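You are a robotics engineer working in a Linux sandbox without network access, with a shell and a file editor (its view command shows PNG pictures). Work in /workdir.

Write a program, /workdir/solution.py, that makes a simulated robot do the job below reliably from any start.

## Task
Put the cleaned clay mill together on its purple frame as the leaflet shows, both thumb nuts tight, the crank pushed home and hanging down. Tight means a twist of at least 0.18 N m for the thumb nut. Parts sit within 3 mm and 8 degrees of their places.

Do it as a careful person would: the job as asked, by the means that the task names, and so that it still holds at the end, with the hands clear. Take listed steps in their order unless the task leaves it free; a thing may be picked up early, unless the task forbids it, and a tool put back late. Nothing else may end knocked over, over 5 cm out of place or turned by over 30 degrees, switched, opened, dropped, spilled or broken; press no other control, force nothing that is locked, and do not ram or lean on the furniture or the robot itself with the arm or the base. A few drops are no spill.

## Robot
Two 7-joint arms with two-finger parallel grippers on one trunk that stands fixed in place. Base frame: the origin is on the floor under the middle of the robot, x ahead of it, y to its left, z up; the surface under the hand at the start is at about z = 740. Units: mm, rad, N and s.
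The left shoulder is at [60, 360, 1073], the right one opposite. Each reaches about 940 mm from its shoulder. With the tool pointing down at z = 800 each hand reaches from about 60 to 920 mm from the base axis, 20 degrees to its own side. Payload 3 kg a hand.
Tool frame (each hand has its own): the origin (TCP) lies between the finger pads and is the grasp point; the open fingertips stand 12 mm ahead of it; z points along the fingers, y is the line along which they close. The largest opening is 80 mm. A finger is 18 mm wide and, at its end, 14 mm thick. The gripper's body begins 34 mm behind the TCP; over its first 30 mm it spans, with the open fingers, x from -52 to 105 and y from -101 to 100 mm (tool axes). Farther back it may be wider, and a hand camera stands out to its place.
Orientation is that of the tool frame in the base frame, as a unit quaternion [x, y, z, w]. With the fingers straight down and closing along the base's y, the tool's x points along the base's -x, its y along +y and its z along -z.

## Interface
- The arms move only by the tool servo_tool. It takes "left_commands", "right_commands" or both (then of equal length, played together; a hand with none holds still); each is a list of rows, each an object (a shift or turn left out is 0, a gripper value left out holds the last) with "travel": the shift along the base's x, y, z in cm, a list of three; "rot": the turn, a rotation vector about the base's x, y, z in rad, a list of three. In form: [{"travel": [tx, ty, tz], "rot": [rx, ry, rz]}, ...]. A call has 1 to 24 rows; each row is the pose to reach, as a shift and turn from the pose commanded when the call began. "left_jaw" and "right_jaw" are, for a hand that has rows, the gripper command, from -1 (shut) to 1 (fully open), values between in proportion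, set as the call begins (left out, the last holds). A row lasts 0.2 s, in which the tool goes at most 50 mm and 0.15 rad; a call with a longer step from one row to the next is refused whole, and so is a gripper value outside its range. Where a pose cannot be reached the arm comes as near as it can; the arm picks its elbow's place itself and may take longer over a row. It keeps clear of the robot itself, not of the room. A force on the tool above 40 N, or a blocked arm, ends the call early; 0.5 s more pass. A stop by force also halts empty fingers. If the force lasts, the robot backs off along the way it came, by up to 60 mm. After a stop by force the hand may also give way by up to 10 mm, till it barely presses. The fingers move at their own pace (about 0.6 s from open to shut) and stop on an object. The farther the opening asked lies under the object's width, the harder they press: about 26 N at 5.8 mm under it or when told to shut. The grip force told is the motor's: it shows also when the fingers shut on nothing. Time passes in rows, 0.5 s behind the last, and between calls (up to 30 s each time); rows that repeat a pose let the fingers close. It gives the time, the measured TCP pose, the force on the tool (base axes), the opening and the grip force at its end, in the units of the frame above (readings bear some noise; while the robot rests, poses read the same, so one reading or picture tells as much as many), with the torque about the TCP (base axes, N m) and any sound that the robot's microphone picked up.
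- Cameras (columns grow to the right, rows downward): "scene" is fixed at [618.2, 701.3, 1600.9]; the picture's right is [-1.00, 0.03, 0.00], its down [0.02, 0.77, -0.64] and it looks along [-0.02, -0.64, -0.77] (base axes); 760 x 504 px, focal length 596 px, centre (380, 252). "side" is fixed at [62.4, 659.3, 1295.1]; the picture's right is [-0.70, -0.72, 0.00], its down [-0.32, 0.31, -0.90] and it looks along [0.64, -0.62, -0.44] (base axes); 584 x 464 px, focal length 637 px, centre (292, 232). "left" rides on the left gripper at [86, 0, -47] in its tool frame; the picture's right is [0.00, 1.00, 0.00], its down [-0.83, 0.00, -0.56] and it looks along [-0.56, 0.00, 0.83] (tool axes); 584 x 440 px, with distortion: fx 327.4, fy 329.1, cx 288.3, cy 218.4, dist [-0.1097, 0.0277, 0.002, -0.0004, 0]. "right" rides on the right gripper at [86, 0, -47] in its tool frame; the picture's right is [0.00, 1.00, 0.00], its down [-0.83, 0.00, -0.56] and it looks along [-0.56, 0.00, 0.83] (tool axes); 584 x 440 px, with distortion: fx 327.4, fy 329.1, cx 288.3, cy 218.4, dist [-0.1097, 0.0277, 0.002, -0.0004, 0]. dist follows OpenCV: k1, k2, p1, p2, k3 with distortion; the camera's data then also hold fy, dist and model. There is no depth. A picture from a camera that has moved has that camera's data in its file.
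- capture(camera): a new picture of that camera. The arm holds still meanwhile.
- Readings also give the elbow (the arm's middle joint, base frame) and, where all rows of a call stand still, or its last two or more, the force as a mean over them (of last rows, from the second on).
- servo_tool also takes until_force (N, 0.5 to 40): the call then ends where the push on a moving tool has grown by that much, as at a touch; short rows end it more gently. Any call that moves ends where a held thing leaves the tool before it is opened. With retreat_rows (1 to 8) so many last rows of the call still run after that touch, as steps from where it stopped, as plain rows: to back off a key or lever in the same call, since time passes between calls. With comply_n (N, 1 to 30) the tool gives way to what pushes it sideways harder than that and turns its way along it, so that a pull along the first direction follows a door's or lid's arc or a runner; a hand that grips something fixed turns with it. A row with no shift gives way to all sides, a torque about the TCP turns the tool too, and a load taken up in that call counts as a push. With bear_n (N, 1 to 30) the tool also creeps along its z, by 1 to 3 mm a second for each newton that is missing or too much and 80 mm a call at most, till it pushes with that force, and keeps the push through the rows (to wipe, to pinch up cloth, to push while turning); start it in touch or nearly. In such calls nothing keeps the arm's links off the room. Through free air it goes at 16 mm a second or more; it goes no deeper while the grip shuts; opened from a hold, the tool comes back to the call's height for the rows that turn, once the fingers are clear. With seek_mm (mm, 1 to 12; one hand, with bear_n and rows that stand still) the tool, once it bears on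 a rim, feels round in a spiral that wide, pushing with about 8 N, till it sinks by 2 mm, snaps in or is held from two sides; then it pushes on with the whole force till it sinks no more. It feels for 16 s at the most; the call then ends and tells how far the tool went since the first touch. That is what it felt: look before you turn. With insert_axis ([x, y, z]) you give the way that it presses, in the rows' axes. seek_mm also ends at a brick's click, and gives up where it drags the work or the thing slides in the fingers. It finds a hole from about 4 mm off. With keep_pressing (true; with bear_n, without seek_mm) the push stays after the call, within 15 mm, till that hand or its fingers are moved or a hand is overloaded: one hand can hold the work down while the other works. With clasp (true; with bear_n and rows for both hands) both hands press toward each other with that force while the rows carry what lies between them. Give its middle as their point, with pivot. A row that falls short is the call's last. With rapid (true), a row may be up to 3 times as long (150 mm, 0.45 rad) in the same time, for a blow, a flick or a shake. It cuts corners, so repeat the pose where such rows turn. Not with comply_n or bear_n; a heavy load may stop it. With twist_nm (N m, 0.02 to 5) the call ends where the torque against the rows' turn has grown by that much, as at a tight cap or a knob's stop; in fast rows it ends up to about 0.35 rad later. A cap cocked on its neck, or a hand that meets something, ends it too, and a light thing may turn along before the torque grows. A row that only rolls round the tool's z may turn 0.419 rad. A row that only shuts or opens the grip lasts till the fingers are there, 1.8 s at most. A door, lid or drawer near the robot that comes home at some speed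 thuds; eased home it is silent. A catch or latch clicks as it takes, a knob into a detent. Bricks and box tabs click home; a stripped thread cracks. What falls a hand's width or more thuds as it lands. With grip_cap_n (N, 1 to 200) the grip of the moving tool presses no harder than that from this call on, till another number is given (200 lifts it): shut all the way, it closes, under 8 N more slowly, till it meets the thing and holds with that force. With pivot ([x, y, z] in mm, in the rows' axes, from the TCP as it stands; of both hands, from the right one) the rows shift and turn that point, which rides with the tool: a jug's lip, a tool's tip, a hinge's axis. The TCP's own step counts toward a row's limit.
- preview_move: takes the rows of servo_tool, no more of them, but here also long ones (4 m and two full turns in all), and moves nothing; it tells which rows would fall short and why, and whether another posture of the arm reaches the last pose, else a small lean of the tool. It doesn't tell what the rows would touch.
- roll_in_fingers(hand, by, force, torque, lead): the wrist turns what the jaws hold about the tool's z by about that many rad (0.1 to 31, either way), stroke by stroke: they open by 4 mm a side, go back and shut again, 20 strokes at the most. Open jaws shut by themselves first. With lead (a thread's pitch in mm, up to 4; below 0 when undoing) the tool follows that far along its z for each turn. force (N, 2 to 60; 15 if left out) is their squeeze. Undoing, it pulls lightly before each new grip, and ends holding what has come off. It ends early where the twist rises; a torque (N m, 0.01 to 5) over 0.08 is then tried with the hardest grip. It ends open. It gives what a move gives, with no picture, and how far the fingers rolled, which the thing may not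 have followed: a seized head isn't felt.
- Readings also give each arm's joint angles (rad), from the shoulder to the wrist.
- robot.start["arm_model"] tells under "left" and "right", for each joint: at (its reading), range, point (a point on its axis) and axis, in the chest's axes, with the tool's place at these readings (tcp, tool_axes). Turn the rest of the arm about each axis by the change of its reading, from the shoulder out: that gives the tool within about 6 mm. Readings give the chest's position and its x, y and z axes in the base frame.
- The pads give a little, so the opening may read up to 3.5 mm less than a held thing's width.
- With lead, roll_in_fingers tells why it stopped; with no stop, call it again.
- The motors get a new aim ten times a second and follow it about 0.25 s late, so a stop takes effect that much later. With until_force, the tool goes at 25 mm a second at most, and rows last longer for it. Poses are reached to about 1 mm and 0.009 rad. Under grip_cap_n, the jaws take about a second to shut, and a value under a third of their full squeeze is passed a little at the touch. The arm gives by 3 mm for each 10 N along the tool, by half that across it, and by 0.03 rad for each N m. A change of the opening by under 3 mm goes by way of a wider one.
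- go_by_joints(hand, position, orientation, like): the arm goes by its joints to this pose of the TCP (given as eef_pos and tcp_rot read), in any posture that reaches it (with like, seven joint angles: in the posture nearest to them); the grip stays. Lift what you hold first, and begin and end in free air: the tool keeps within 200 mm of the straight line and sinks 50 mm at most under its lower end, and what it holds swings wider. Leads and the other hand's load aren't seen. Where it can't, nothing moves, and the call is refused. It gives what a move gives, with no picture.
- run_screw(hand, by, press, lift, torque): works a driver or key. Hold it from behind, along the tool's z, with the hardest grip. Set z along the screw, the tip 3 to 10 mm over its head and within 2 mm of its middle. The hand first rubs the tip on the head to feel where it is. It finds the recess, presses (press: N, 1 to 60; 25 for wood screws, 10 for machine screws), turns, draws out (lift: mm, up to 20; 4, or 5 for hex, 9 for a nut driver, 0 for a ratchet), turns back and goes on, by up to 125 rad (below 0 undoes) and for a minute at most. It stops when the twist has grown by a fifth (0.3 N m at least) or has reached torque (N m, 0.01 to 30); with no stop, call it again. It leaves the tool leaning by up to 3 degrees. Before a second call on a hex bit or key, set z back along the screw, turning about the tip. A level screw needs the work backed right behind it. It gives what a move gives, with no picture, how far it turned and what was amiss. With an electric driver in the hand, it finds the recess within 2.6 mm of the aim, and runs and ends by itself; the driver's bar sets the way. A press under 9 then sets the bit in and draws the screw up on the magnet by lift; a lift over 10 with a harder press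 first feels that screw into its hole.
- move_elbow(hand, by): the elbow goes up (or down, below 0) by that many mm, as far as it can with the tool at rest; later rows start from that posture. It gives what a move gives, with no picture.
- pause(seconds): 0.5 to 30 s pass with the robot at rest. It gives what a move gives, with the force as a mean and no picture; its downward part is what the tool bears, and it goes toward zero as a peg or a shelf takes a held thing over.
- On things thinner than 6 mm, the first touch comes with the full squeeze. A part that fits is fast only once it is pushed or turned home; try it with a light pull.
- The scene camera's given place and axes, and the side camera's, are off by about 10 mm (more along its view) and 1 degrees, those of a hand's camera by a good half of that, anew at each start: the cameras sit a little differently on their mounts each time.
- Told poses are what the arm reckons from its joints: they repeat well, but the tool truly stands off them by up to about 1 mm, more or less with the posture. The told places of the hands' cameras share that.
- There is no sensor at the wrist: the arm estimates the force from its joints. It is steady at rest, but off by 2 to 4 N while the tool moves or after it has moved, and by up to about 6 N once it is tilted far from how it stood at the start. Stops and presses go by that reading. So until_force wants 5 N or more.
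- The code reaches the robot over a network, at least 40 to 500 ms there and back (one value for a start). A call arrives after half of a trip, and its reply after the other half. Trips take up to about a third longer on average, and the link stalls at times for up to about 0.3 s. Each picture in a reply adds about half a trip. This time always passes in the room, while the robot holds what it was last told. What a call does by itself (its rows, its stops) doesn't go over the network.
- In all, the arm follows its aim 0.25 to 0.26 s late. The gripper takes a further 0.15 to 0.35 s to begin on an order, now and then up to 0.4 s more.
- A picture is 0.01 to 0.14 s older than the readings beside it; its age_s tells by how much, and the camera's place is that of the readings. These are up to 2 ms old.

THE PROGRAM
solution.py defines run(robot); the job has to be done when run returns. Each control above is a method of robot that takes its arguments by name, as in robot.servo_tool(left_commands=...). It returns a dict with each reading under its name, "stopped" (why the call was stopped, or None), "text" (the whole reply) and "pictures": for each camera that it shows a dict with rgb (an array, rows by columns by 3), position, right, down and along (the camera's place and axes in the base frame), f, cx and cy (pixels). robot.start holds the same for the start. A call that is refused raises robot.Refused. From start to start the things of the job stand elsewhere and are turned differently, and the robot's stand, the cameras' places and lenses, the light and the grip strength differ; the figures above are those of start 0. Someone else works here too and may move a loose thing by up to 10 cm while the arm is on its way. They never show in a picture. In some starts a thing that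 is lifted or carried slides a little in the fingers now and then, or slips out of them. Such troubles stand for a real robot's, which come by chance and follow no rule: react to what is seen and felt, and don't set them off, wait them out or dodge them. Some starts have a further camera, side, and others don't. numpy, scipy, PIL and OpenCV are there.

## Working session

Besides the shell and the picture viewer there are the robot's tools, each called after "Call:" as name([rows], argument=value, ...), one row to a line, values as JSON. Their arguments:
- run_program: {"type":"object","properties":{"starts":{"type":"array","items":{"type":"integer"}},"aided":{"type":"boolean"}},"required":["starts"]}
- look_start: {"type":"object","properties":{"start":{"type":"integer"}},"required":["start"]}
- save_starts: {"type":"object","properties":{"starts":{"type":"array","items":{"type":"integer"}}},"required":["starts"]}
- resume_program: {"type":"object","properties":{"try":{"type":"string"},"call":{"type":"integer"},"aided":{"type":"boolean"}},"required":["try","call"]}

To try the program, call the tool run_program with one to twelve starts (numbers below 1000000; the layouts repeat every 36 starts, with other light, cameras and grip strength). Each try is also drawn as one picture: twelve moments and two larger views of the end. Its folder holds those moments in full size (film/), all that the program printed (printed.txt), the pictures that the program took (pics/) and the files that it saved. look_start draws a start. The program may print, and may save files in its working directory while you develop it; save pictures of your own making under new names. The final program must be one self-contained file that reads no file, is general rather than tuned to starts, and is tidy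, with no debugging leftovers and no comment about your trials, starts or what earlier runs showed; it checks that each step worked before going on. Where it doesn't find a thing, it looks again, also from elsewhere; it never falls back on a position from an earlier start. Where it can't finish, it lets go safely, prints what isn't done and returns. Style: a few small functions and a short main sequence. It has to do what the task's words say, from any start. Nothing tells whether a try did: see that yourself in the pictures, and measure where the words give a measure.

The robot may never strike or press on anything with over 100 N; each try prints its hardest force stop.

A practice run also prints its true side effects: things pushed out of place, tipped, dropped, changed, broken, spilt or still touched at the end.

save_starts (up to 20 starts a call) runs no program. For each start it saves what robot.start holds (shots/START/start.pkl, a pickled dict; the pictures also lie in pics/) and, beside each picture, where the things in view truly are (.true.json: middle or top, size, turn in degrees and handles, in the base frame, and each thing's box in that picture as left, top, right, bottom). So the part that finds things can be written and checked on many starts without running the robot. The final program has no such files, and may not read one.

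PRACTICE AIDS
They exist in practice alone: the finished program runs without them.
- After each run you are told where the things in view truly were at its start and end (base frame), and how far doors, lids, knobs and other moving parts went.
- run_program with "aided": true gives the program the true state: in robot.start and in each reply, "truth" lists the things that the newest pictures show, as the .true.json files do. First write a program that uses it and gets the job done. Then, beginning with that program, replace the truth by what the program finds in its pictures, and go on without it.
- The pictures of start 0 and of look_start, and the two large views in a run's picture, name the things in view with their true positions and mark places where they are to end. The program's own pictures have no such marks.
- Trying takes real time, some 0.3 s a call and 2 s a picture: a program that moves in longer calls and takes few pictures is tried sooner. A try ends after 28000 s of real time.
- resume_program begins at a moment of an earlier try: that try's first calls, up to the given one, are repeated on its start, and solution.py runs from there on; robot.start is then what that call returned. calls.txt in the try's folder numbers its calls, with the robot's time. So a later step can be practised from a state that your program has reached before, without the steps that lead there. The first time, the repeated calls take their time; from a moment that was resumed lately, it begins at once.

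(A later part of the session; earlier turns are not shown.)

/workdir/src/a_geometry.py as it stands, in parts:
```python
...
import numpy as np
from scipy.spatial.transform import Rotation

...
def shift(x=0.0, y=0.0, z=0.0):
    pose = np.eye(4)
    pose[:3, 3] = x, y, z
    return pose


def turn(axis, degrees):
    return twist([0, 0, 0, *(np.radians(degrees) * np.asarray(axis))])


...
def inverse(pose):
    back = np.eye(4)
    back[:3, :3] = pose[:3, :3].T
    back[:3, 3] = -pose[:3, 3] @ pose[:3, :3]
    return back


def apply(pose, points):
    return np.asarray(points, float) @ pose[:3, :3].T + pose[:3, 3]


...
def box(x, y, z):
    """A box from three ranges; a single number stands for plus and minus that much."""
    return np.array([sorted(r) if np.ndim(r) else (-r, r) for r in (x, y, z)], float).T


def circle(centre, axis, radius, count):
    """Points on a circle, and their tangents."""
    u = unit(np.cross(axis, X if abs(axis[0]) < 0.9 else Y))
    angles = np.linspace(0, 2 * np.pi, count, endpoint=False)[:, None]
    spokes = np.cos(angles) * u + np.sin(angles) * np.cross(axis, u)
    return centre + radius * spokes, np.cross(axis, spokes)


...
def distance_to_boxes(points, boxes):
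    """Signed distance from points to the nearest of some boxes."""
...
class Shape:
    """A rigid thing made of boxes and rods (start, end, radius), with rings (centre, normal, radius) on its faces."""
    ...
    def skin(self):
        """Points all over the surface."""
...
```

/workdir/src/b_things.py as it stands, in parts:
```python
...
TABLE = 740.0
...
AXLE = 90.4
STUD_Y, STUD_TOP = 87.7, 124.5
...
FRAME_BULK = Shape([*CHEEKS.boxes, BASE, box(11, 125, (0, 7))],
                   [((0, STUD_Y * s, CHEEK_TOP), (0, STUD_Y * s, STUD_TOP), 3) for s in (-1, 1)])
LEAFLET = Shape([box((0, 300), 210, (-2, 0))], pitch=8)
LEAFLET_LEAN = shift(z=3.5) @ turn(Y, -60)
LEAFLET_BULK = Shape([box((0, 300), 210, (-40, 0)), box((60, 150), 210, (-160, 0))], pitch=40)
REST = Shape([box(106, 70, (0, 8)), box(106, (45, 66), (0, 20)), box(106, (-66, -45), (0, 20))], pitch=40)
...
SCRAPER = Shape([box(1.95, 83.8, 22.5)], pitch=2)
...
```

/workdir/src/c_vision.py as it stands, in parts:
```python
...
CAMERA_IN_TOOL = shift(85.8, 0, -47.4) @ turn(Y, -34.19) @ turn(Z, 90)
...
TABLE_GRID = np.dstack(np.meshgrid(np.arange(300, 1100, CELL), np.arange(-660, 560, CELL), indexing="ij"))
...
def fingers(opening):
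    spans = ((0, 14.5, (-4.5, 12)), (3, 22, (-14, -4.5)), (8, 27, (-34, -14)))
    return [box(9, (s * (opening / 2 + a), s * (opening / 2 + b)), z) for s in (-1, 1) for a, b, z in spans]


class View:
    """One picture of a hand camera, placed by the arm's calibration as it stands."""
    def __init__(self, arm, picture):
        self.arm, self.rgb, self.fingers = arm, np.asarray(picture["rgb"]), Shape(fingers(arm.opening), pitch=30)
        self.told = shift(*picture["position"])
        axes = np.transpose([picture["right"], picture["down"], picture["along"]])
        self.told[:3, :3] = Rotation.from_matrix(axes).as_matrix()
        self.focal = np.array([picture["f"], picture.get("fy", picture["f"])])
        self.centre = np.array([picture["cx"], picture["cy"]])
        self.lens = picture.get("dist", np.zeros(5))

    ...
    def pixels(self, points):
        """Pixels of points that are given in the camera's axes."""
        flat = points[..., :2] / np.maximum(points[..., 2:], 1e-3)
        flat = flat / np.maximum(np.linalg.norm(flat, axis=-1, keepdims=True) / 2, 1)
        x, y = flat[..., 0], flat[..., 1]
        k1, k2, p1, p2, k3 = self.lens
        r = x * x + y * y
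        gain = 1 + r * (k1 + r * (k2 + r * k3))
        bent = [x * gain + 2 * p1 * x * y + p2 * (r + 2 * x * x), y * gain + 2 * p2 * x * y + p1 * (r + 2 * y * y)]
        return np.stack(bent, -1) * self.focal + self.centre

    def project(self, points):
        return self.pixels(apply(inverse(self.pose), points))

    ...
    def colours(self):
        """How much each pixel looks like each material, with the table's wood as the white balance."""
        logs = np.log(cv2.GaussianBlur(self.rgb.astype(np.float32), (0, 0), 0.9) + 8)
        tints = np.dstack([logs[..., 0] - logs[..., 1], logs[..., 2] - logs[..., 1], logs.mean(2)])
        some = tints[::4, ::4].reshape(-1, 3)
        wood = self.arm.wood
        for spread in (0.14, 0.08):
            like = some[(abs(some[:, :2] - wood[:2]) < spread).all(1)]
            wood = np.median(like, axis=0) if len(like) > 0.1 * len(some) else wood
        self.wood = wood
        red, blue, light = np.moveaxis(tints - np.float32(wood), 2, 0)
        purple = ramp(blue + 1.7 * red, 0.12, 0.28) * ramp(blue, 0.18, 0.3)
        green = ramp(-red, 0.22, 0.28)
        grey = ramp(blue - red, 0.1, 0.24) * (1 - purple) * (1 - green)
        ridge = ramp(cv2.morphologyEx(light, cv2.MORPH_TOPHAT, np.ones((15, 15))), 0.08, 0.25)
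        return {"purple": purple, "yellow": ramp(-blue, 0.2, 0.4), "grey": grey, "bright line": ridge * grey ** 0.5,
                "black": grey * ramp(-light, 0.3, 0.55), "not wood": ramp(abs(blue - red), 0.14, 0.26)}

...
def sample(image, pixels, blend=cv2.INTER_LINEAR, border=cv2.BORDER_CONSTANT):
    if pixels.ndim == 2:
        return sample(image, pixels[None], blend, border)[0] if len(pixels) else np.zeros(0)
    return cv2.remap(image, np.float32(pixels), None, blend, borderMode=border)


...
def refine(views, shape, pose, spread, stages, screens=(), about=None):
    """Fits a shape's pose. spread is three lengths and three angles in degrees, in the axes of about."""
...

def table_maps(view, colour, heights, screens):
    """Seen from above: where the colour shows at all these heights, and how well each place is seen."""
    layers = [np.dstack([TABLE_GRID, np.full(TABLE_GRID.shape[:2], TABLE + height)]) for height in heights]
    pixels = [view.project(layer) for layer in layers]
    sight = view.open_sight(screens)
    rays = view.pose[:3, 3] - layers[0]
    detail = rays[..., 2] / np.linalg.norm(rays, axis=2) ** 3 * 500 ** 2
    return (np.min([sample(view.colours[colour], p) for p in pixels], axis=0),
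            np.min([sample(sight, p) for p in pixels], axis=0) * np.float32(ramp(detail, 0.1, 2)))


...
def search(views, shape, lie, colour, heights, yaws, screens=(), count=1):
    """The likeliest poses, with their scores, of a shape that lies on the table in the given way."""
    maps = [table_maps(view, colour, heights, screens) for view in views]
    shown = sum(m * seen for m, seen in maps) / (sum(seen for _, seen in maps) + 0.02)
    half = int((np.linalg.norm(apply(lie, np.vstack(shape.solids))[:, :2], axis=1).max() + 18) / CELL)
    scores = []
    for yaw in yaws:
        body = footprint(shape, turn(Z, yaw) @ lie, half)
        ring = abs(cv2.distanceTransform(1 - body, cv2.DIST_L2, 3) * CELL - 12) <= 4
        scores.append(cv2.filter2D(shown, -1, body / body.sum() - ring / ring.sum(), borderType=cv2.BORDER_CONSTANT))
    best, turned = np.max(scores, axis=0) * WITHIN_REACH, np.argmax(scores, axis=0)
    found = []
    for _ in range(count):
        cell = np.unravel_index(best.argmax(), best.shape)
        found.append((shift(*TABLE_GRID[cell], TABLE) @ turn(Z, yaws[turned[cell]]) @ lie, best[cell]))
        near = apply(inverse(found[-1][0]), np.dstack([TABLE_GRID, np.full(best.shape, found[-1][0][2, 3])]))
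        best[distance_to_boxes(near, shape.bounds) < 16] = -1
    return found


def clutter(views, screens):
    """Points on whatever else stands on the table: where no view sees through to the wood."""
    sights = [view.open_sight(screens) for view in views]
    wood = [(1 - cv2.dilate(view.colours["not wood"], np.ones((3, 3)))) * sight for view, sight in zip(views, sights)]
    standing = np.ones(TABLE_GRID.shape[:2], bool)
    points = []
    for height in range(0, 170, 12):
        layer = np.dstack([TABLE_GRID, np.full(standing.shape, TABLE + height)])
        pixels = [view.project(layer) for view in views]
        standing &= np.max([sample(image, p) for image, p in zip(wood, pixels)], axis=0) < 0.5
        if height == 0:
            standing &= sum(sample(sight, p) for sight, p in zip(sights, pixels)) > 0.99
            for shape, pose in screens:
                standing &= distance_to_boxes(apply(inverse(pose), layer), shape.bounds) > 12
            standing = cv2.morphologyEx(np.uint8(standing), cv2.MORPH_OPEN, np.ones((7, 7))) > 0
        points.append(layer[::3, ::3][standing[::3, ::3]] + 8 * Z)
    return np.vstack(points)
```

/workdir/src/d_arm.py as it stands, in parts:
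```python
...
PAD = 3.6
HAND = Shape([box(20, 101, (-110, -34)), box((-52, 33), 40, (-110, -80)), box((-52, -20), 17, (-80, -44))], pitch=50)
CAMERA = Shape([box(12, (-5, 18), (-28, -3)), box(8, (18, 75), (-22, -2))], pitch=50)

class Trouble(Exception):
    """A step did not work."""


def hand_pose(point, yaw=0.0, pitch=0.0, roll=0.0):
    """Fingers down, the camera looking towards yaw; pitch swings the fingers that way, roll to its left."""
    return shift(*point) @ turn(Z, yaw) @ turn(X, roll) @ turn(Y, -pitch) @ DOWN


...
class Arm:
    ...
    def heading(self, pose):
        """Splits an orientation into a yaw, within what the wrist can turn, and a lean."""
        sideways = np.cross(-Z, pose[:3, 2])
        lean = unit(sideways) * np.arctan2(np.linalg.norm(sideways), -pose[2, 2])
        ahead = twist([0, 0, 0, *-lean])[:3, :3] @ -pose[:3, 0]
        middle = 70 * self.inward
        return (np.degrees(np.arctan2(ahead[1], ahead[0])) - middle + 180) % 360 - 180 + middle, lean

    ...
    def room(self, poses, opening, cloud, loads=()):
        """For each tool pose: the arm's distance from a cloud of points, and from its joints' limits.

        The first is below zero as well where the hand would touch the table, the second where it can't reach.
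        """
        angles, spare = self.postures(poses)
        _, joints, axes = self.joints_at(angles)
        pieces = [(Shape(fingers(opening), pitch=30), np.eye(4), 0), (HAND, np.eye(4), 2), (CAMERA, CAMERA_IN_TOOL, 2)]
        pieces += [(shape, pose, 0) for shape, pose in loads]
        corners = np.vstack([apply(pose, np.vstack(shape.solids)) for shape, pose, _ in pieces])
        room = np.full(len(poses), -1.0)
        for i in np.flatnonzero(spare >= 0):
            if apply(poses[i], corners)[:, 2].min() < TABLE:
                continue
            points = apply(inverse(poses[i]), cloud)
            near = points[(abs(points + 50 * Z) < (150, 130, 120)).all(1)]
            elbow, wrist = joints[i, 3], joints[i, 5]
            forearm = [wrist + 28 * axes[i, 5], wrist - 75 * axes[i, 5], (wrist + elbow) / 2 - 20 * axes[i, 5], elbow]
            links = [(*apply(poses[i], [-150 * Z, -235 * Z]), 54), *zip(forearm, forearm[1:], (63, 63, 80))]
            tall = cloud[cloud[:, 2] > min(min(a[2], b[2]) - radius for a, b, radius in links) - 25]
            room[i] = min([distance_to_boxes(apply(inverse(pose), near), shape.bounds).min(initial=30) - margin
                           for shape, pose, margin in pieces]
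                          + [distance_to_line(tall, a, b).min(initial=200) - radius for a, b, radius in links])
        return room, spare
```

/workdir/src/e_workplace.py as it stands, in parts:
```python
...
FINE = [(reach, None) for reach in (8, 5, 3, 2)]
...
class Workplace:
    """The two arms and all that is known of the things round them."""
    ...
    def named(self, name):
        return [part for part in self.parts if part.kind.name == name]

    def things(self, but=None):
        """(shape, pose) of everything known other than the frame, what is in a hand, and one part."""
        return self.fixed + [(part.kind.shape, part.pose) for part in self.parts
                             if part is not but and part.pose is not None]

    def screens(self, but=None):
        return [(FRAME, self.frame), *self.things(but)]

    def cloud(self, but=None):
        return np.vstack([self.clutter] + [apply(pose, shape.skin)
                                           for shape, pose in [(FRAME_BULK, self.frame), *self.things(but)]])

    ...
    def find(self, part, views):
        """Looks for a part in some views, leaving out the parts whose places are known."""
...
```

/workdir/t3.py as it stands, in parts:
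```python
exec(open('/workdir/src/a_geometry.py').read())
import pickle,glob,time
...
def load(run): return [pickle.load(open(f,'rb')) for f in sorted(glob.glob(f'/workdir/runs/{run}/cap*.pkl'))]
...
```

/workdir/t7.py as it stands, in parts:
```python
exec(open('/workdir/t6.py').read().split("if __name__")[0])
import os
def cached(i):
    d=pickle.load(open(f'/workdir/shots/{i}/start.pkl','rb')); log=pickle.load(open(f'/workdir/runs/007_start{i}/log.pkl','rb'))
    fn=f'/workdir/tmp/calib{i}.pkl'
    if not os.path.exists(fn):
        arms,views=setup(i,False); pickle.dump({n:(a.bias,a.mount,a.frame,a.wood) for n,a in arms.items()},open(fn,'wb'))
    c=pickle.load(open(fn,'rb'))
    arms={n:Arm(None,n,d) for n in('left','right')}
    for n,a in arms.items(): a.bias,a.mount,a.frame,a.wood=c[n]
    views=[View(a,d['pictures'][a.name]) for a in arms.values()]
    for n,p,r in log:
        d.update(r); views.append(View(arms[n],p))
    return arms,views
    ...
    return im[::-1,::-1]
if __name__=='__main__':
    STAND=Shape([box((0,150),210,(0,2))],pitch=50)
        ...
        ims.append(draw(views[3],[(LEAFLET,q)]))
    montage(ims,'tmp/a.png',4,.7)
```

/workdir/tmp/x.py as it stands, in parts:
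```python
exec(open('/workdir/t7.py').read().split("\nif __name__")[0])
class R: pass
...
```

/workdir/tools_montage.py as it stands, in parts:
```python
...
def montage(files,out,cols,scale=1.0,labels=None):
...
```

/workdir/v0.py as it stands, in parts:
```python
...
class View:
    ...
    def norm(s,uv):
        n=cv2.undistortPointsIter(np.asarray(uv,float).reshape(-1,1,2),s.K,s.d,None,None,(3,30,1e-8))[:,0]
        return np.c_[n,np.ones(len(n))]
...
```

```bash
cd /workdir && python - <<'E'
s=open('src/c_vision.py').read()
a=s.index('    standing = np.ones(TABLE_GRID')
s=s[:a]+'''    layers = np.array([table_layer(height) for height in range(0, 170, 12)])
    standing = []
    for layer in layers:
        pixels = [view.project(layer) for view in views]
        solid = np.max([sample(image, p) for image, p in zip(wood, pixels)], axis=0) < 0.5
        if not standing:
            solid &= sum(sample(sight, p) for sight, p in zip(sights, pixels)) > 0.99
            for shape, pose in screens:
                solid &= distance_to_boxes(apply(inverse(pose), layer), shape.bounds) > 12
            solid = cv2.morphologyEx(np.uint8(solid), cv2.MORPH_OPEN, np.ones((7, 7))) > 0
        standing.append(solid[::4, ::4])
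    standing = np.logical_and.accumulate(standing)
    return layers[:, ::4, ::4][standing & ~binary_erosion(standing, border_value=1)] + 8 * Z
'''
s=s.replace('''def table_maps(''','''def table_layer(height):
    return np.dstack([TABLE_GRID, np.full(TABLE_GRID.shape[:2], TABLE + height)])


def table_maps(''')
s=s.replace('''[np.dstack([TABLE_GRID, np.full(TABLE_GRID.shape[:2], TABLE + height)]) for height in heights]''','[table_layer(height) for height in heights]')
s=s.replace('''np.dstack([TABLE_GRID, np.full(best.shape, found[-1][0][2, 3])])''','table_layer(lie[2, 3])')
s=s.replace('''        return self.pixels(apply(inverse(self.pose), points))''','''        return self.pixels(np.float32(apply(inverse(self.pose), points)))''')
s=s.replace('''        flat = points[..., :2] / np.maximum(points[..., 2:], 1e-3)
        flat = flat / np.maximum(np.linalg.norm(flat, axis=-1, keepdims=True) / 2, 1)
        x, y = flat[..., 0], flat[..., 1]
''','''        x, y, depth = np.moveaxis(points, -1, 0)
        depth = np.maximum(depth, np.hypot(x, y) / 2 + 1e-3)
        x, y = x / depth, y / depth
''')
s=s.replace('''picture.get("dist", np.zeros(5))''','''[float(k) for k in picture.get("dist", np.zeros(5))]''')
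open('src/c_vision.py','w').write(s)
s=open('src/a_geometry.py').read()
s=s.replace('from scipy.spatial','from scipy.ndimage import binary_erosion\nfrom scipy.spatial')
open('src/a_geometry.py','w').write(s)
E
cat > src/f_grips.py <<'E'


# ---------------------------------------------------------------- choosing grips

Grip = namedtuple("Grip", "pose width opening cost")
Method = namedtuple("Method", "fitting fetching turns entry")
HOVER = 55.0


def grips(point, width, yaws, pitches=(0,), rolls=(0,), slides=(0,), play=7, axes=np.eye(4)):
    """Tool poses on a part with the pads at a point, or slid ahead of it; a pitched hand dips no deeper."""
    found = []
    for yaw, pitch, roll, slide in itertools.product(yaws, pitches, rolls, slides):
        lean = np.radians(abs(pitch))
        pads = apply(shift(*point) @ turn(Z, yaw), (slide, 0, 9 * np.sin(lean) - 8.4 * (1 - np.cos(lean))))
        cost = abs(pitch - pitches[0]) / 40 + abs(roll) / 40 + abs(slide - slides[0]) / 60
        found.append(Grip(axes @ hand_pose(pads, yaw, pitch, roll) @ shift(z=-PAD), width, width + 2 * play, cost))
    return found


ALONG, ACROSS, ANY_WAY = (90, -90), (0, 180), range(0, 360, 20)
LEANS = (0, 15, -15, -25, -35, -45)
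EITHER_END = [(turn(Z, yaw), 0) for yaw in ACROSS]
METHODS = {
    "tray": Method(grips((0, 0, 7), 58, ALONG, (33,), slides=(54.5,)),
                   grips((0, 0, 3), 58, ALONG, LEANS, slides=(0, -50, 50))
                   + [grip for end, x in itertools.product((-71.3, 71.3), (-13, 13))
                      for grip in grips((x, end, 4), 2, ACROSS, LEANS)]
                   + [grip for side in (-27.8, 27.8)
                      for grip in grips((side, 0, 6), 2, ALONG, (0, -20), (0, -15, 15), (0, -45, 45), 5)],
                   EITHER_END, 105),
    "roller": Method(grips((0, 0, 0), 25, ALONG, rolls=(0, -15, 15), slides=(-4,), play=5), [],
                     [(turn(Y, roll) @ end, abs(roll) / 80) for roll in range(-60, 61, 10) for end, _ in EITHER_END], 24),
    "scraper": Method(grips((0, 0, 21), 4, ALONG, (0, -15, -30), slides=(-18,), play=5), [], EITHER_END, 48),
    "cover": Method(grips((0, 0, 5.2), 22, ACROSS, LEANS[:5], slides=(0, -20, 20)),
                    grips((0, 0, 5), 22, ACROSS, LEANS, slides=(0, -25, 25, -44, 44), play=5), EITHER_END, 22),
    "nut": Method(grips((0, 0, 4), 27, ANY_WAY), grips((0, 0, 2.5), 27, ANY_WAY, LEANS, play=5),
                  [(turn(Z, yaw), 0) for yaw in ANY_WAY], 13),
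    "crank": Method(grips((-60, -41, 1.5), 17, (90,), (25,), axes=turn(Y, -90)),
                    grips((-30, -9.5, 3), 6.5, ACROSS, LEANS, axes=turn(Y, -90)), [(turn(Y, 90), 0)], 27)}


def strain(arm, tools, opening, cloud, ways_out):
    """How tight a fit each tool pose and the way out of it is for the arm; infinite where it can't be done."""
    total = np.zeros(len(tools))
    for way_out in (lambda tool: tool, *ways_out):
        left = np.flatnonzero(np.isfinite(total))
        if len(left):
            room, spare = arm.room([way_out(tools[i]) for i in left], opening, cloud)
            tight = 3 * np.exp(-room / 4) + 3 * np.exp(-spare / 0.2)
            total[left] = np.maximum(total[left], np.where((room > 0.3) & (spare > 0.01), tight, np.inf))
    return total


def cost_to_pick(arm, options, pose, cloud):
    backs = [lambda tool, back=back: tool @ shift(z=-back) for back in (20, HOVER)]
    costs = np.array([grip.cost for grip in options])
    for opening in {grip.opening for grip in options}:
        some = [i for i, grip in enumerate(options) if grip.opening == opening]
        costs[some] += strain(arm, [pose @ options[i].pose for i in some], opening, cloud,
                              [*backs, lambda tool: shift(z=50) @ tool])
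    return costs


def cost_to_fit(arm, options, method, seat, cloud):
    """Costs by grip and by way of turning the part in its seat."""
    tools = [arm.frame @ seat @ turned @ grip.pose for grip in options for turned, _ in method.turns]
    costs = strain(arm, tools, options[0].width + 4, cloud, [lambda tool: shift(z=method.entry) @ tool])
    return costs.reshape(len(options), -1) + [cost for _, cost in method.turns]
E
cat > t10.py <<'E'
exec(open('/workdir/t7.py').read().split("\nif __name__")[0])
exec(open('/workdir/src/f_grips.py').read())
class R: pass
def world(i):
    arms,views=cached(i); r=R(); r.start=pickle.load(open(f'/workdir/shots/{i}/start.pkl','rb'))
    place=Workplace(r); place.arms=list(arms.values()); place.frame=place.arms[1].frame
    fn=f'/workdir/tmp/world{i}.pkl'
    if not os.path.exists(fn):
        wide=views[:6]
        (leaflet, _), = search(wide, LEAFLET, LEAFLET_LEAN, "not wood", (0,), range(-20, 21, 4), place.screens())
        leaflet, s = refine(wide, LEAFLET, leaflet, (30, 30, 1, 0.01, 0.1, 6), [(20, "not wood"), *FINE], place.screens())
        place.fixed.append((LEAFLET_BULK, leaflet))
        for part in place.parts: assert place.find(part, views)
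        drying = [part.pose for part in place.named("roller") + place.named("scraper") if part.pose is not None]
        rest = drying[0].copy(); rest[:3, 3] = *np.mean(drying, axis=0)[:2, 3], TABLE
        place.fixed.append((REST, rest))
        c=clutter(views, [(FRAME_BULK, place.frame), *place.things()])
        pickle.dump(([p.pose for p in place.parts],[p for _,p in place.fixed],c),open(fn,'wb'))
    P,F,place.clutter=pickle.load(open(fn,'rb'))
    for p,q in zip(place.parts,P): p.pose=q
    place.fixed=list(zip((LEAFLET_BULK,REST),F))
    return place
def topview(place):
    c=place.cloud(); c=c[np.argsort(c[:,2])]; im=np.full((400,610,3),255,np.uint8)
    col=cv2.applyColorMap(np.uint8(np.clip((c[:,2]-740)*1.4,0,255))[:,None],cv2.COLORMAP_JET)[:,0,::-1]
    for p,k in zip(c,col): cv2.circle(im,(int((560-p[1])/2),int((1100-p[0])/2)),1,[int(x) for x in k],-1)
    return im
SEATS=[('tray',shift(z=15)),('roller',shift(13.5,0,AXLE)),('roller',shift(-13.5,0,AXLE+1)),('scraper',shift(41.85,0,87)),('scraper',shift(-41.85,0,87)),
 ('cover',shift(0,STUD_Y,110.6)),('cover',shift(0,-STUD_Y,110.6)),('nut',shift(0,STUD_Y,123.6)),('nut',shift(0,-STUD_Y,123.6)),('crank',shift(-13.5,-99.5,AXLE))]
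if __name__=='__main__':
  ims=[]
  for i in S:
    place=world(i); ims.append(topview(place)); out=f'{i} {place.frame[:2,3].round()} n={len(place.clutter)}'; done=[]; t0=time.time()
    for name,seat in SEATS:
        part=[p for p in place.named(name) if p not in done][0]; m=METHODS[name]; out+=f' |{name[:2]}'
        for arm in place.arms:
            a=cost_to_pick(arm,m.fitting,part.pose,place.cloud()); b=cost_to_fit(arm,m.fitting,m,seat,place.cloud(part)).min(1)
            if np.isfinite((a+b).min()): out+=' %.1f'%(a+b).min()
            else: out+=' (f%.1f s%.1f)'%(cost_to_pick(arm,m.fetching or m.fitting,part.pose,place.cloud()).min(),b.min())
        done.append(part); part.pose=place.frame@seat
    print(out.replace('inf','-'),'%.0fs'%(time.time()-t0))
  montage(ims,'tmp/a.png',4,.75)
E
python t10.py
```

```text
0 [705.   0.] n=3421 |tr (f- s1.9) 4.7 |ro (f- s0.2) (f- s0.1) |ro 3.2 (f- s1.4) |sc 3.5 5.5 |sc 3.7 4.0 |co 2.6 2.5 |co (f- s1.5) (f- s1.3) |nu (f2.0 s0.9) 1.6 |nu (f- s1.3) 1.2 |cr (f0.6 s-) 0.6 11s
2 [755. -50.] n=3573 |tr (f- s2.8) (f2.4 s1.9) |ro 1.4 (f- s0.2) |ro 3.0 (f- s3.0) |sc (f0.9 s-) (f- s2.0) |sc 3.2 (f- s2.0) |co (f- s1.2) 3.2 |co 3.6 2.4 |nu (f- s0.8) 2.6 |nu (f0.9 s-) 1.2 |cr (f- s-) 0.6 10s
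3 [706. 100.] n=4696 |tr (f- s2.0) (f2.2 s2.1) |ro 0.9 (f- s0.2) |ro 3.2 (f- s2.2) |sc 3.0 (f- s2.2) |sc 3.4 (f- s2.2) |co (f2.0 s1.4) 4.1 |co (f- s1.4) 2.3 |nu 1.3 (f0.9 s-) |nu 1.4 1.3 |cr (f0.6 s-) 0.6 11s
7 [755.   0.] n=3352 |tr (f- s2.2) (f1.3 s2.0) |ro 1.4 (f- s0.2) |ro 3.0 (f- s1.3) |sc 3.6 (f- s2.2) |sc 3.5 (f- s2.2) |co (f- s1.4) 3.9 |co (f- s1.4) (f- s1.3) |nu 1.5 (f1.1 s-) |nu (f0.9 s-) 1.5 |cr (f0.6 s-) 0.6 8s
9 [755. 100.] n=4101 |tr (f- s2.2) (f2.5 s-) |ro 1.1 (f- s0.5) |ro 5.0 (f- s1.3) |sc 3.4 (f- s-) |sc 3.5 (f- s2.7) |co 2.4 3.9 |co (f- s1.5) 2.8 |nu 1.4 (f1.0 s-) |nu (f- s1.1) 1.7 |cr (f0.6 s-) 0.8 11s
16 [704. -99.] n=3610 |tr (f- s2.5) (f3.2 s1.8) |ro 3.4 (f- s0.1) |ro 3.2 (f- s2.0) |sc 4.1 3.3 |sc 4.1 3.6 |co 2.7 2.8 |co (f- s1.8) 2.1 |nu (f- s1.0) 1.3 |nu (f0.9 s-) 1.2 |cr (f- s-) 0.6 10s
19 [705.  -0.] n=3562 |tr 4.3 4.3 |ro 1.0 (f- s0.1) |ro 2.7 (f- s1.8) |sc 3.2 (f- s2.0) |sc 2.8 4.3 |co (f- s1.2) 2.5 |co 2.2 2.1 |nu (f- s0.6) (f- s1.0) |nu 1.6 1.2 |cr (f0.9 s-) 0.7 14s
21 [705. -50.] n=4237 |tr (f- s1.9) (f1.9 s1.8) |ro 1.2 (f- s0.1) |ro 3.0 (f- s1.6) |sc 3.5 (f- s1.9) |sc 3.4 4.1 |co (f2.6 s1.3) 3.5 |co 4.9 2.3 |nu 1.3 1.3 |nu (f0.9 s-) 1.3 |cr (f0.8 s-) 0.8 10s
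24 [705. -99.] n=4215 |tr (f- s2.2) (f2.4 s1.8) |ro 1.3 3.4 |ro 3.1 3.5 |sc 4.1 3.0 |sc 3.7 3.5 |co (f- s1.5) 2.2 |co 4.7 4.7 |nu 1.4 2.2 |nu (f0.9 s-) 1.2 |cr (f- s-) (f1.4 s0.0) 10s
25 [704.  -0.] n=3562 |tr (f- s1.9) (f3.1 s1.9) |ro (f- s0.1) (f- s0.1) |ro 4.0 (f- s1.6) |sc 3.0 (f- s2.1) |sc 3.5 (f- s2.0) |co (f- s1.3) 3.2 |co 2.5 2.1 |nu 1.9 2.3 |nu 1.6 1.2 |cr (f- s-) (f- s0.0) 10s
33 [705.   1.] n=3492 |tr 4.7 4.2 |ro 1.0 (f- s0.1) |ro 3.5 (f- s1.4) |sc 2.9 3.9 |sc 2.9 3.5 |co (f- s1.2) 2.6 |co (f- s1.2) 2.4 |nu 2.5 (f- s1.0) |nu (f- s1.1) (f- s0.7) |cr (f1.0 s-) 0.9 8s
34 [705. -50.] n=4132 |tr (f- s2.1) (f2.3 s1.9) |ro 1.1 (f- s0.1) |ro 3.1 3.4 |sc 3.4 3.4 |sc 3.5 3.5 |co (f3.6 s1.3) 2.5 |co 2.6 2.8 |nu (f- s0.7) 1.4 |nu (f0.9 s-) 1.3 |cr (f- s-) (f- s0.0) 10s
```

View /workdir/tmp/a.png

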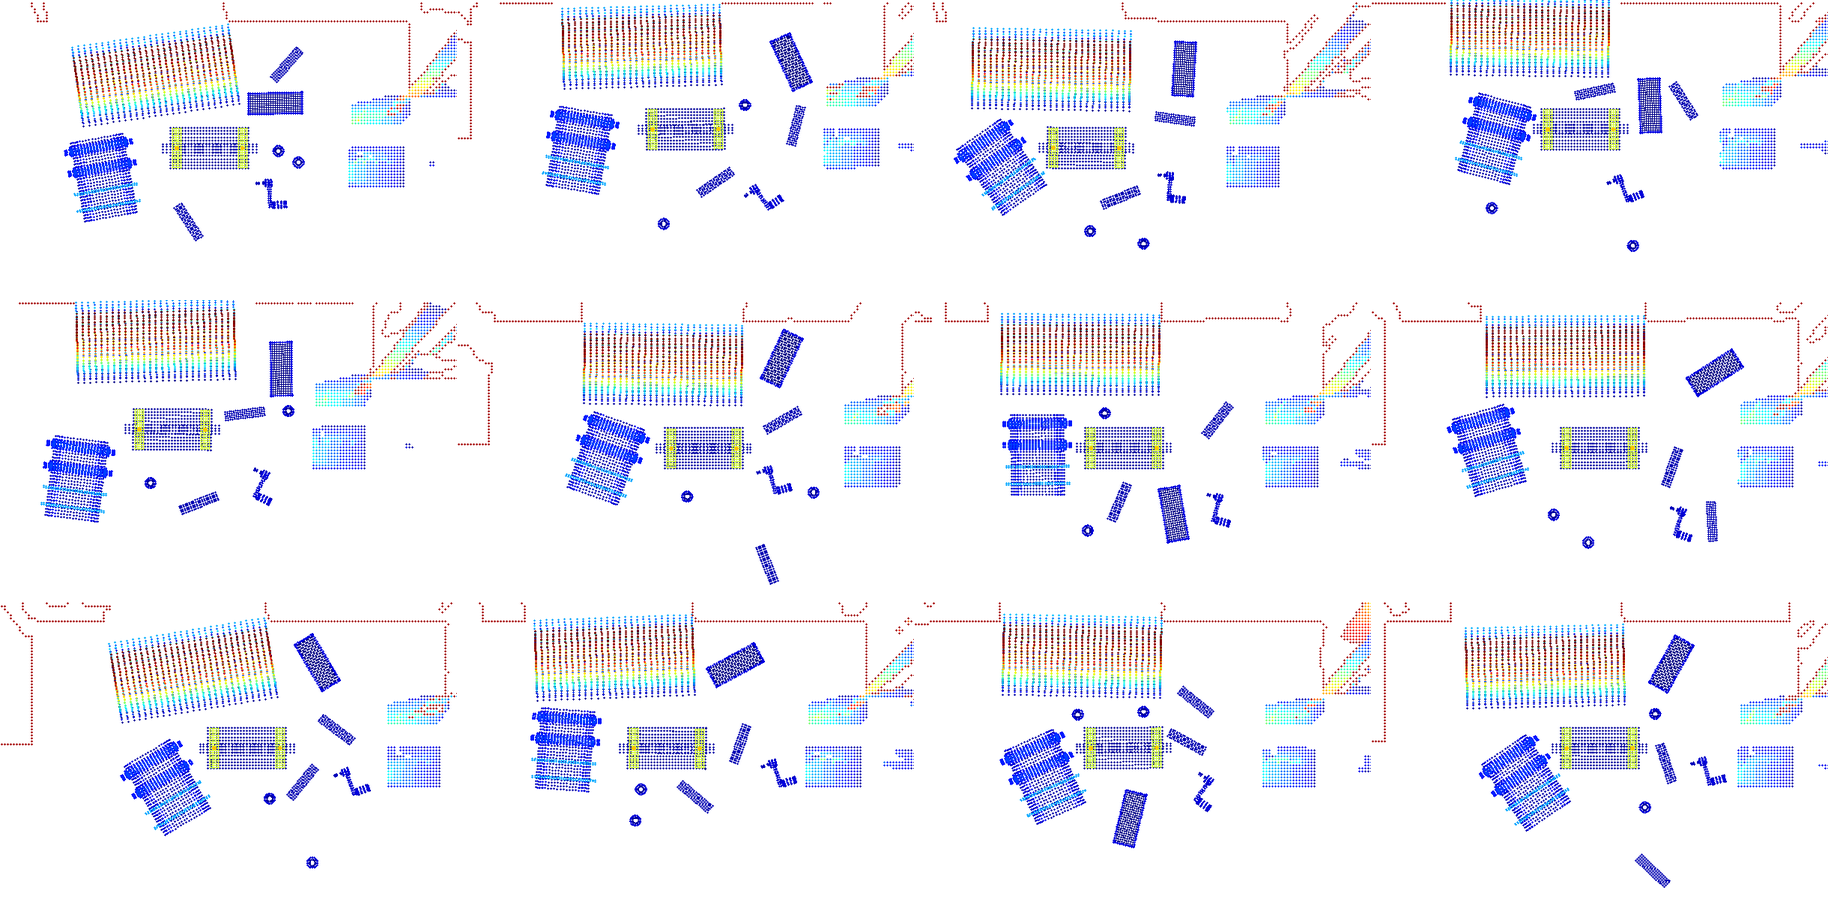

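```bash
cd /workdir && python - <<'E'
s=open('src/f_grips.py').read()
a=s.index('Grip = '); b=s.index('def strain')
s=s[:a]+'''Grip = namedtuple("Grip", "pose hold width opening cost")
Method = namedtuple("Method", "fitting fetching turns entry")
HOVER = 55.0


def grips(point, width, yaws, pitches=(0,), rolls=(0,), slides=(0,), skews=(0,), play=6, axes=np.eye(4)):
    """Tool poses on a part, with the pads at a point or slid ahead of it; a pitched hand dips no deeper.

    Fingers that come down askew turn the part as they shut: pose is the grip before that, hold after.
    """
    found = []
    for yaw, pitch, roll, slide, skew in itertools.product(yaws, pitches, rolls, slides, skews):
        lean, askew = np.radians([abs(pitch), abs(skew)])
        pads = apply(shift(*point) @ turn(Z, yaw), (slide, 0, 9 * np.sin(lean) - 8.4 * (1 - np.cos(lean))))
        pose, hold = (axes @ hand_pose(pads, yaw + extra, pitch, roll) @ shift(z=-PAD) for extra in (skew, 0))
        cost = (abs(pitch - pitches[0]) + abs(roll) + 2 * abs(skew)) / 40 + abs(slide - slides[0]) / 60
        found.append(Grip(pose, hold, width, (width + 2 * play + 18 * np.sin(askew)) / np.cos(askew), cost))
    return found


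ALONG, ACROSS, ANY_WAY = (90, -90), (0, 180), range(0, 360, 20)
LEANS = (0, 15, -15, -25, -35, -45)
EITHER_END = [(turn(Z, yaw), 0) for yaw in ACROSS]
METHODS = {
    "tray": Method(grips((0, 0, 7), 58, ALONG, (33,), slides=(54.5,)),
                   grips((0, 0, 3), 58, ALONG, LEANS, slides=(0, -55, 55))
                   + [grip for end, x in itertools.product((-71, 71), (-13, 13))
                      for grip in grips((x, end, 4), 2, ACROSS, LEANS)],
                   EITHER_END, 105),
    "roller": Method(grips((0, 0, 0), 25, ALONG, rolls=(0, -5, 5, -10, 10, -15, 15), slides=(-4,)), [],
                     [(turn(Y, roll) @ end, abs(roll) / 80) for roll in range(-65, 66, 5) for end, _ in EITHER_END], 24),
    "scraper": Method(grips((0, 0, 21), 4, ALONG, (0, -15, -30), slides=(-18,)), [], EITHER_END, 48),
    "cover": Method(grips((0, 0, 5.4), 22, ACROSS, LEANS[:5], slides=(0, -20, 20)),
                    grips((0, 0, 5.2), 22, ACROSS, LEANS, slides=(0, -25, 25, -40, 40, -48, 48),
                          skews=(0, -5, 5, -12, 12, -25, 25, -40, 40), play=5), EITHER_END, 22),
    "nut": Method(grips((0, 0, 4), 27, ANY_WAY), grips((0, 0, 2.5), 27, range(0, 360, 10), LEANS, play=5),
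                  [(turn(Z, yaw), 0) for yaw in ANY_WAY], 13),
    "crank": Method(grips((-60, -41, 1.5), 17, (90,), (25, 15), axes=turn(Y, -90)),
                    grips((-60, -34, 1.5), 17, ALONG, LEANS, axes=turn(Y, -90))
                    + grips((-30, -9.5, 3), 6.5, ACROSS, LEANS, axes=turn(Y, -90)), [(turn(Y, 90), 0)], 27)}


'''+s[b:]
open('src/f_grips.py','w').write(s)
E
cat > tmp/x.py <<'E'
exec(open('/workdir/t10.py').read().split("\nif __name__")[0])
for i,names in ((0,('roller','cover')),(7,('cover',)),(19,('nut',)),(25,('roller','crank')),(33,('nut',)),(34,('crank',)),(16,('tray',))):
    place=world(i)
    if 'tray' not in names: place.named('tray')[0].pose=None
    for name in names:
      for part in place.named(name):
        m=METHODS[name]; out=f'{i} {name} {part.pose[:2,3].round()}'; t0=time.time()
        for arm in place.arms:
            G=m.fetching or m.fitting
            c=cost_to_pick(arm,G,part.pose,place.cloud()); g=G[c.argmin()]; T=part.pose@g.pose; y,l=arm.heading(T)
            r=arm.room([T],g.opening,place.cloud(part))
            out+=' | %d ok, %.1f own %.1f yaw %.0f lean %.0f open %.0f room %.1f spare %.2f'%(np.isfinite(c).sum(),c.min(),g.cost,y,np.degrees(np.linalg.norm(l)),g.opening,r[0][0],r[1][0]) if np.isfinite(c.min()) else ' | -'
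        print(out,'%.0fs'%(time.time()-t0))
E
python - < tmp/x.py
```

```text
0 roller [708. 297.] | 2 ok, 2.5 own 0.2 yaw -80 lean 10 open 37 room 1.2 spare 0.91 | - 0s
0 roller [652. 287.] | 4 ok, 0.9 own 0.0 yaw -80 lean 0 open 37 room 4.8 spare 1.02 | - 0s
0 cover [508.  57.] | 631 ok, 0.9 own 0.0 yaw -147 lean 0 open 32 room 28.0 spare 0.84 | 580 ok, 0.8 own 0.0 yaw 33 lean 0 open 32 room 28.0 spare 1.00 13s
0 cover [ 928. -206.] | - | 8 ok, 4.7 own 2.4 yaw 164 lean 45 open 44 room 8.3 spare 0.14 1s
7 cover [ 831. -275.] | - | 139 ok, 1.2 own 0.0 yaw 33 lean 0 open 32 room 8.2 spare 0.42 3s
7 cover [856. -38.] | - | - 1s
19 nut [798.  51.] | - | - 0s
19 nut [485.  96.] | 181 ok, 0.9 own 0.0 yaw -150 lean 0 open 37 room 24.5 spare 0.70 | 183 ok, 0.8 own 0.0 yaw 150 lean 0 open 37 room 28.0 spare 0.98 3s
25 roller [783. 266.] | - | - 0s
25 roller [726. 271.] | 4 ok, 0.9 own 0.0 yaw -94 lean 0 open 37 room 4.8 spare 0.91 | - 0s
25 crank [ 662. -276.] | - | 6 ok, 1.1 own 0.4 yaw 107 lean 15 open 29 room 19.1 spare 0.88 0s
33 nut [794. 123.] | 1 ok, 1.8 own 0.0 yaw 0 lean 0 open 37 room 2.7 spare 0.47 | - 0s
33 nut [802. -53.] | - | - 0s
34 crank [ 669. -319.] | - | 6 ok, 1.1 own 0.4 yaw 105 lean 15 open 29 room 15.0 spare 0.90 0s
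16 tray [ 944. -307.] | - | 1 ok, 3.2 own 0.4 yaw 65 lean 15 open 14 room 28.0 spare 0.14 0s
```

```bash
cd /workdir && cat > tmp/x.py <<'E'
exec(open('/workdir/t7.py').read().split("\nif __name__")[0])
arms,views=cached(0); ims=[]
for n in (18,19,20):
    c=pickle.load(open(f'runs/005_start0/cap{n}.pkl','rb')); v=View(arms['right'],c)
    arms['left'].readings.update(c['state']); T=arms['left'].tool
    e=apply(inverse(T),v.pose[:3,3]); print(e)
    k=4; a,z=np.meshgrid(np.arange(-120,120,1/k),np.arange(-160,20,1/k))
    P=np.dstack([a*0,a,z]) if abs(e[0])>abs(e[1]) else np.dstack([a,a*0,z])
    im=np.uint8(np.clip(sample(v.rgb,v.project(apply(T,P)),cv2.INTER_CUBIC)*1.6,0,255))
    for g in range(-120,120,20):
        im[::4,(g+120)*k]=(255,0,0); cv2.putText(im,str(g),((g+120)*k,12),0,.4,(255,255,0))
    for g in range(-160,20,20):
        im[(g+160)*k,::4]=(255,0,0); cv2.putText(im,str(g),(0,(g+160)*k),0,.4,(255,255,0))
    ims.append(im)
montage([ims[0],ims[2]],'tmp/a.png',2,1)
E
python - < tmp/x.py
```

```text
[   1.19 -384.95  -21.85]
[-315.1    -3.11  -21.45]
[310.01 -52.43 -22.93]
```

View /workdir/tmp/a.png

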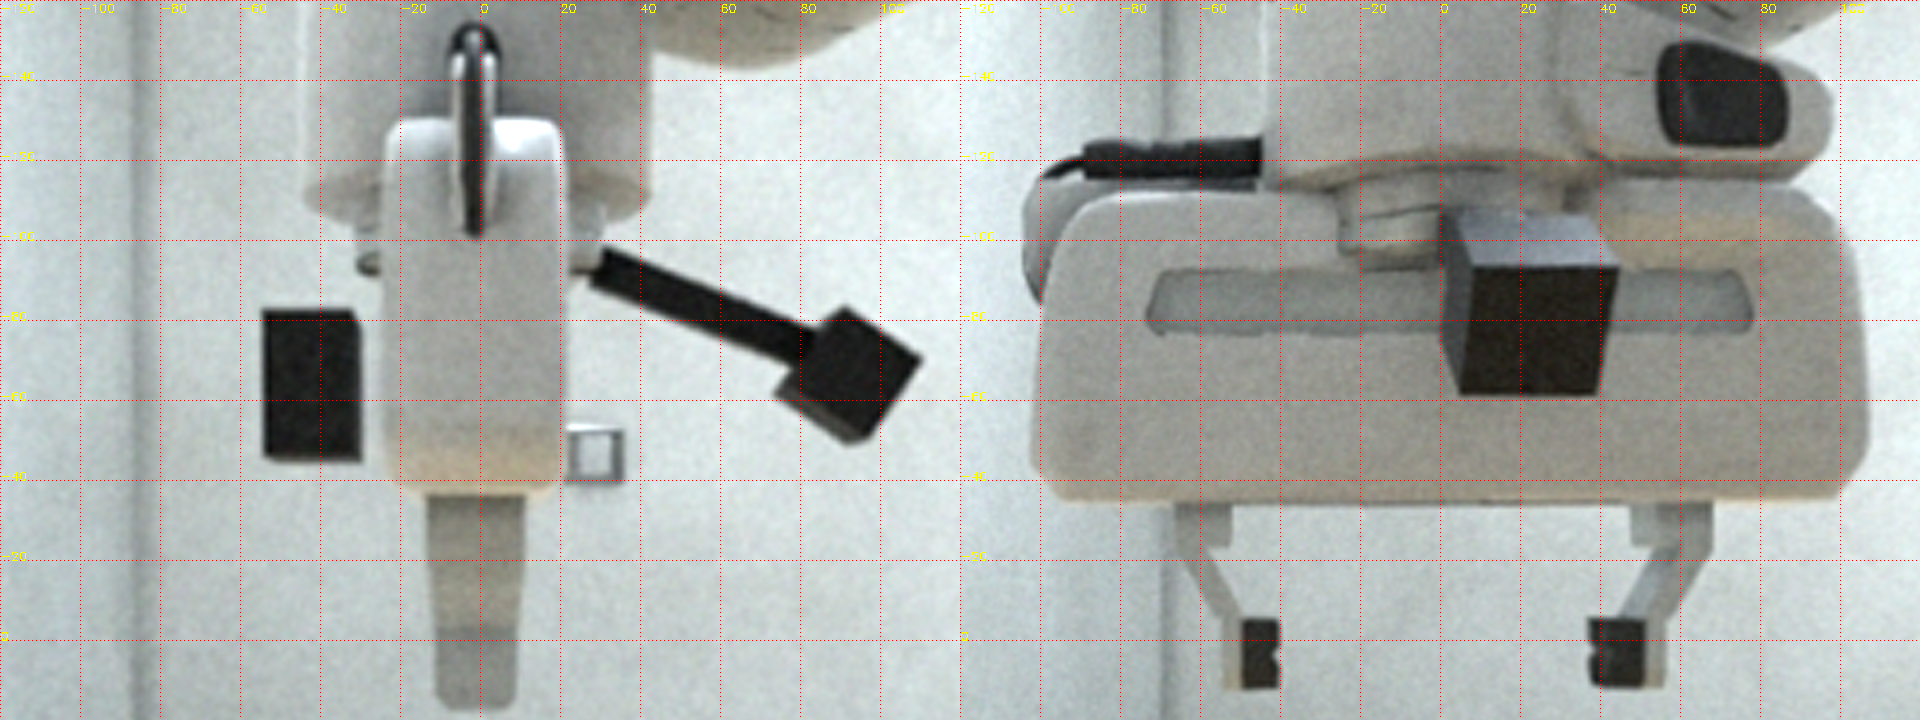

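```bash
cd /workdir && python - <<'E'
s=open('src/d_arm.py').read()
a=s.index('HAND = '); b=s.index('\n\nclass Trouble')
s=s[:a]+'''HAND = [(Shape([box(17, 94, (-102, -34)), box(17, 101, (-96, -42)), box(22, 60, (-102, -55)), box(31, 31, (-108, -85)),
                box(5, (-103, -45), (-125, -85)), box((-52, -20), 17, (-81, -44))], pitch=50), np.eye(4)),
        (Shape([box(12, (-5, 18), (-28, -3)), box(6, (18, 75), (-22, -2))], pitch=50), CAMERA_IN_TOOL),
        (Shape([box((0, 90), 29, (-130, -100))], pitch=50), turn(Z, 45))]
HAND += [(Shape([box(41, 17, (-150, -104))], pitch=50), turn(Z, angle)) for angle in range(0, 180, 45)]
'''+s[b:]
s=s.replace('''        pieces = [(Shape(fingers(opening), pitch=30), np.eye(4), 0), (HAND, np.eye(4), 2), (CAMERA, CAMERA_IN_TOOL, 2)]
        pieces += [(shape, pose, 0) for shape, pose in loads]
''','''        pieces = [(*piece, 0) for piece in [(Shape(fingers(opening), pitch=30), np.eye(4)), *loads]]
        pieces += [(*piece, 1.5) for piece in HAND]
''')
s=s.replace("(abs(points + 50 * Z) < (150, 130, 120))","(abs(points + 55 * Z) < (150, 130, 125))")
s=s.replace("[-150 * Z, -235 * Z]), 54)","[-160 * Z, -235 * Z]), 52)")
open('src/d_arm.py','w').write(s)
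s=open('src/f_grips.py').read()
s=s.replace("LEANS = (0, 15, -15, -25, -35, -45)","LEANS = (0, 7, -7, 15, -15, -25, -35, -45)").replace("LEANS[:5]","LEANS[:7]")
s=s.replace("grips((0, 0, 7), 58, ALONG, (33,), slides=(54.5,))","grips((0, 0, 8), 58, ALONG, (-26,), slides=(-15,))")
s=s.replace("rolls=(0, -5, 5, -10, 10, -15, 15)","rolls=range(-18, 19, 2)")
open('src/f_grips.py','w').write(s)
E
cat > tmp/x.py <<'E'
exec(open('/workdir/t10.py').read().split("\nif __name__")[0])
place=world(0); arm=place.arms[1]; part=place.named('tray')[0]
for p in (-20,-23,-26,-29,-32):
    G=grips((0,0,8),58,(90,),(p,),slides=range(-25,0,3))
    print(p,np.min([arm.room([arm.frame@shift(z=15+h)@g.pose for g in G],66,apply(arm.frame,FRAME_BULK.skin[FRAME_BULK.skin[:,2]>10]))[0] for h in (0,10,20,30)],0))
for i,names in ((0,('roller','cover')),(7,('cover',)),(19,('nut',)),(25,('roller',)),(33,('nut',)),(16,('tray',))):
    place=world(i)
    if 'tray' not in names: place.named('tray')[0].pose=None
    for name in names:
      for part in place.named(name):
        if part.pose[0,3]<700: continue
        m=METHODS[name]; out=f'{i} {name} {part.pose[:2,3].round()}'; t0=time.time()
        for arm in place.arms:
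            G=m.fetching or m.fitting
            c=cost_to_pick(arm,G,part.pose,place.cloud()); g=G[c.argmin()]; T=part.pose@g.pose; y,l=arm.heading(T)
            r=arm.room([T],g.opening,place.cloud(part))
            out+=' | %d ok, %.1f own %.1f yaw %.0f lean %.0f open %.0f room %.1f spare %.2f'%(np.isfinite(c).sum(),c.min(),g.cost,y,np.degrees(np.linalg.norm(l)),g.opening,r[0][0],r[1][0]) if np.isfinite(c.min()) else ' | -'
        print(out,'%.0fs'%(time.time()-t0))
place=world(25); arm=place.arms[0]; part=place.named('roller')[0]
for nm,(sh,po) in zip(('leaf','scr'),(place.fixed[0],(SCRAPER,max([p.pose for p in place.named('scraper')],key=lambda p:p[0,3])))):
    print(nm,arm.room([part.pose@g.pose for g in grips((0,0,0),25,(-90,),rolls=range(0,25,2))],37,apply(po,sh.skin))[0])
E
python - < tmp/x.py
```

```text
-20 [-11.97 -11.12  -8.21  -6.46  -3.55  -2.05  -0.81   1.54  -0.97]
-23 [-9.39 -6.45 -3.51 -0.56  1.29  1.98  1.37 -1.17 -3.88]
-26 [-3.74 -0.77  2.2   4.62  2.17 -0.52 -3.22 -5.91 -8.61]
-29 [  1.76   0.59  -0.91  -2.27  -4.65  -7.28  -9.9  -12.52 -15.15]
-32 [ -5.22  -6.62  -7.86  -9.04 -11.58 -14.13 -11.37  -7.36  -1.  ]
0 roller [708. 297.] | 8 ok, 1.6 own 0.1 yaw -80 lean 6 open 37 room 3.0 spare 0.99 | - 0s
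0 cover [ 928. -206.] | - | 9 ok, 4.7 own 2.4 yaw 164 lean 45 open 44 room 9.7 spare 0.14 1s
7 cover [ 831. -275.] | - | 245 ok, 1.1 own 0.2 yaw 33 lean 7 open 32 room 8.5 spare 0.61 4s
7 cover [856. -38.] | - | - 1s
19 nut [798.  51.] | - | - 1s
25 roller [783. 266.] | 4 ok, 2.6 own 0.2 yaw -94 lean 10 open 37 room 1.1 spare 0.81 | - 0s
25 roller [726. 271.] | 14 ok, 0.8 own 0.0 yaw -94 lean 0 open 37 room 5.4 spare 0.91 | - 0s
33 nut [794. 123.] | 5 ok, 1.1 own 0.0 yaw 0 lean 0 open 37 room 5.3 spare 0.47 | - 1s
33 nut [802. -53.] | - | - 1s
16 tray [ 944. -307.] | - | 1 ok, 3.2 own 0.4 yaw 65 lean 15 open 14 room 28.5 spare 0.14 0s
leaf [-9.3  -6.02 -3.78 -0.67  1.    4.17  7.7  10.7  13.74 16.97 20.08 23.24 26.52]
scr [ 17.56  13.86  10.33   7.18   4.99   3.32   1.52  -0.41  -2.47  -4.64  -6.92  -9.33 -11.86]
```

```bash
cd /workdir && cat > tmp/x.py <<'E'
exec(open('/workdir/t10.py').read().split("\nif __name")[0])
for i,k,a in ((19,0,0),(33,1,1)):
  place=world(i); arm=place.arms[a]; part=place.named('nut')[k]; print(part.pose[:3,3])
  for yaw_ in (0,10*arm.inward,180,90*arm.inward):
    G=grips((0,0,2.5),27,(yaw_,),[p*(1 if yaw_!=180 else -1) for p in (0,4,7,10,12,15)],play=5) if abs(yaw_)!=90 else grips((0,0,7),27,(yaw_,),rolls=[-arm.inward*p for p in (0,4,7,10,12,15)],play=5)
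    T=[part.pose@g.pose for g in G]
    print(yaw_,*arm.room(T,37,place.cloud()),arm.room([t@shift(z=-55) for t in T],37,place.cloud())[0])
E
python - < tmp/x.py
```

```text
[798.03  50.71 747.95]
0 [ -1.     0.47  -3.99  -8.56 -10.98 -13.84] [-1.    0.26  0.38  0.47  0.52  0.58] [16.13 13.15 10.81  5.71  2.29 -2.87]
-10 [ -1.    -5.18  -5.18  -6.18  -7.93 -11.83] [-1.    0.27  0.4   0.49  0.54  0.58] [ 3.66  3.66 -0.15 -4.4  -6.91 -8.18]
180 [-1.   -2.36 -3.19 -6.62 -6.62 -6.83] [-1.    0.26  0.38  0.47  0.52  0.58] [10.28  8.46  7.53  5.71  2.29 -2.87]
-90 [-1.   -7.62 -4.32 -6.62 -1.   -1.  ] [-1.    0.27  0.39  0.48  0.53  0.58] [7.64 7.35 7.35 7.34 7.34 3.95]
[801.66 -52.81 748.  ]
0 [-1.    4.58 -0.46 -5.51 -8.92 -9.56] [-1.    0.22  0.35  0.45  0.5   0.57] [14.74 11.41 10.09  8.32  4.9  -0.24]
10 [ -1.    -7.11  -7.86  -8.06  -8.07 -10.87] [-1.    0.24  0.37  0.47  0.52  0.58] [ 1.77  0.75 -0.9  -3.97 -5.7  -9.96]
180 [-1.   -9.69 -8.12 -5.51 -8.92 -9.56] [-1.    0.22  0.35  0.45  0.5   0.57] [ 5.71  6.61  5.16  4.62  4.57 -0.24]
90 [ -1.   -14.62 -11.47  -7.94  -1.    -1.  ] [-1.    0.23  0.36  0.46  0.51  0.57] [1.12 4.44 4.44 4.44 4.44 3.84]
```

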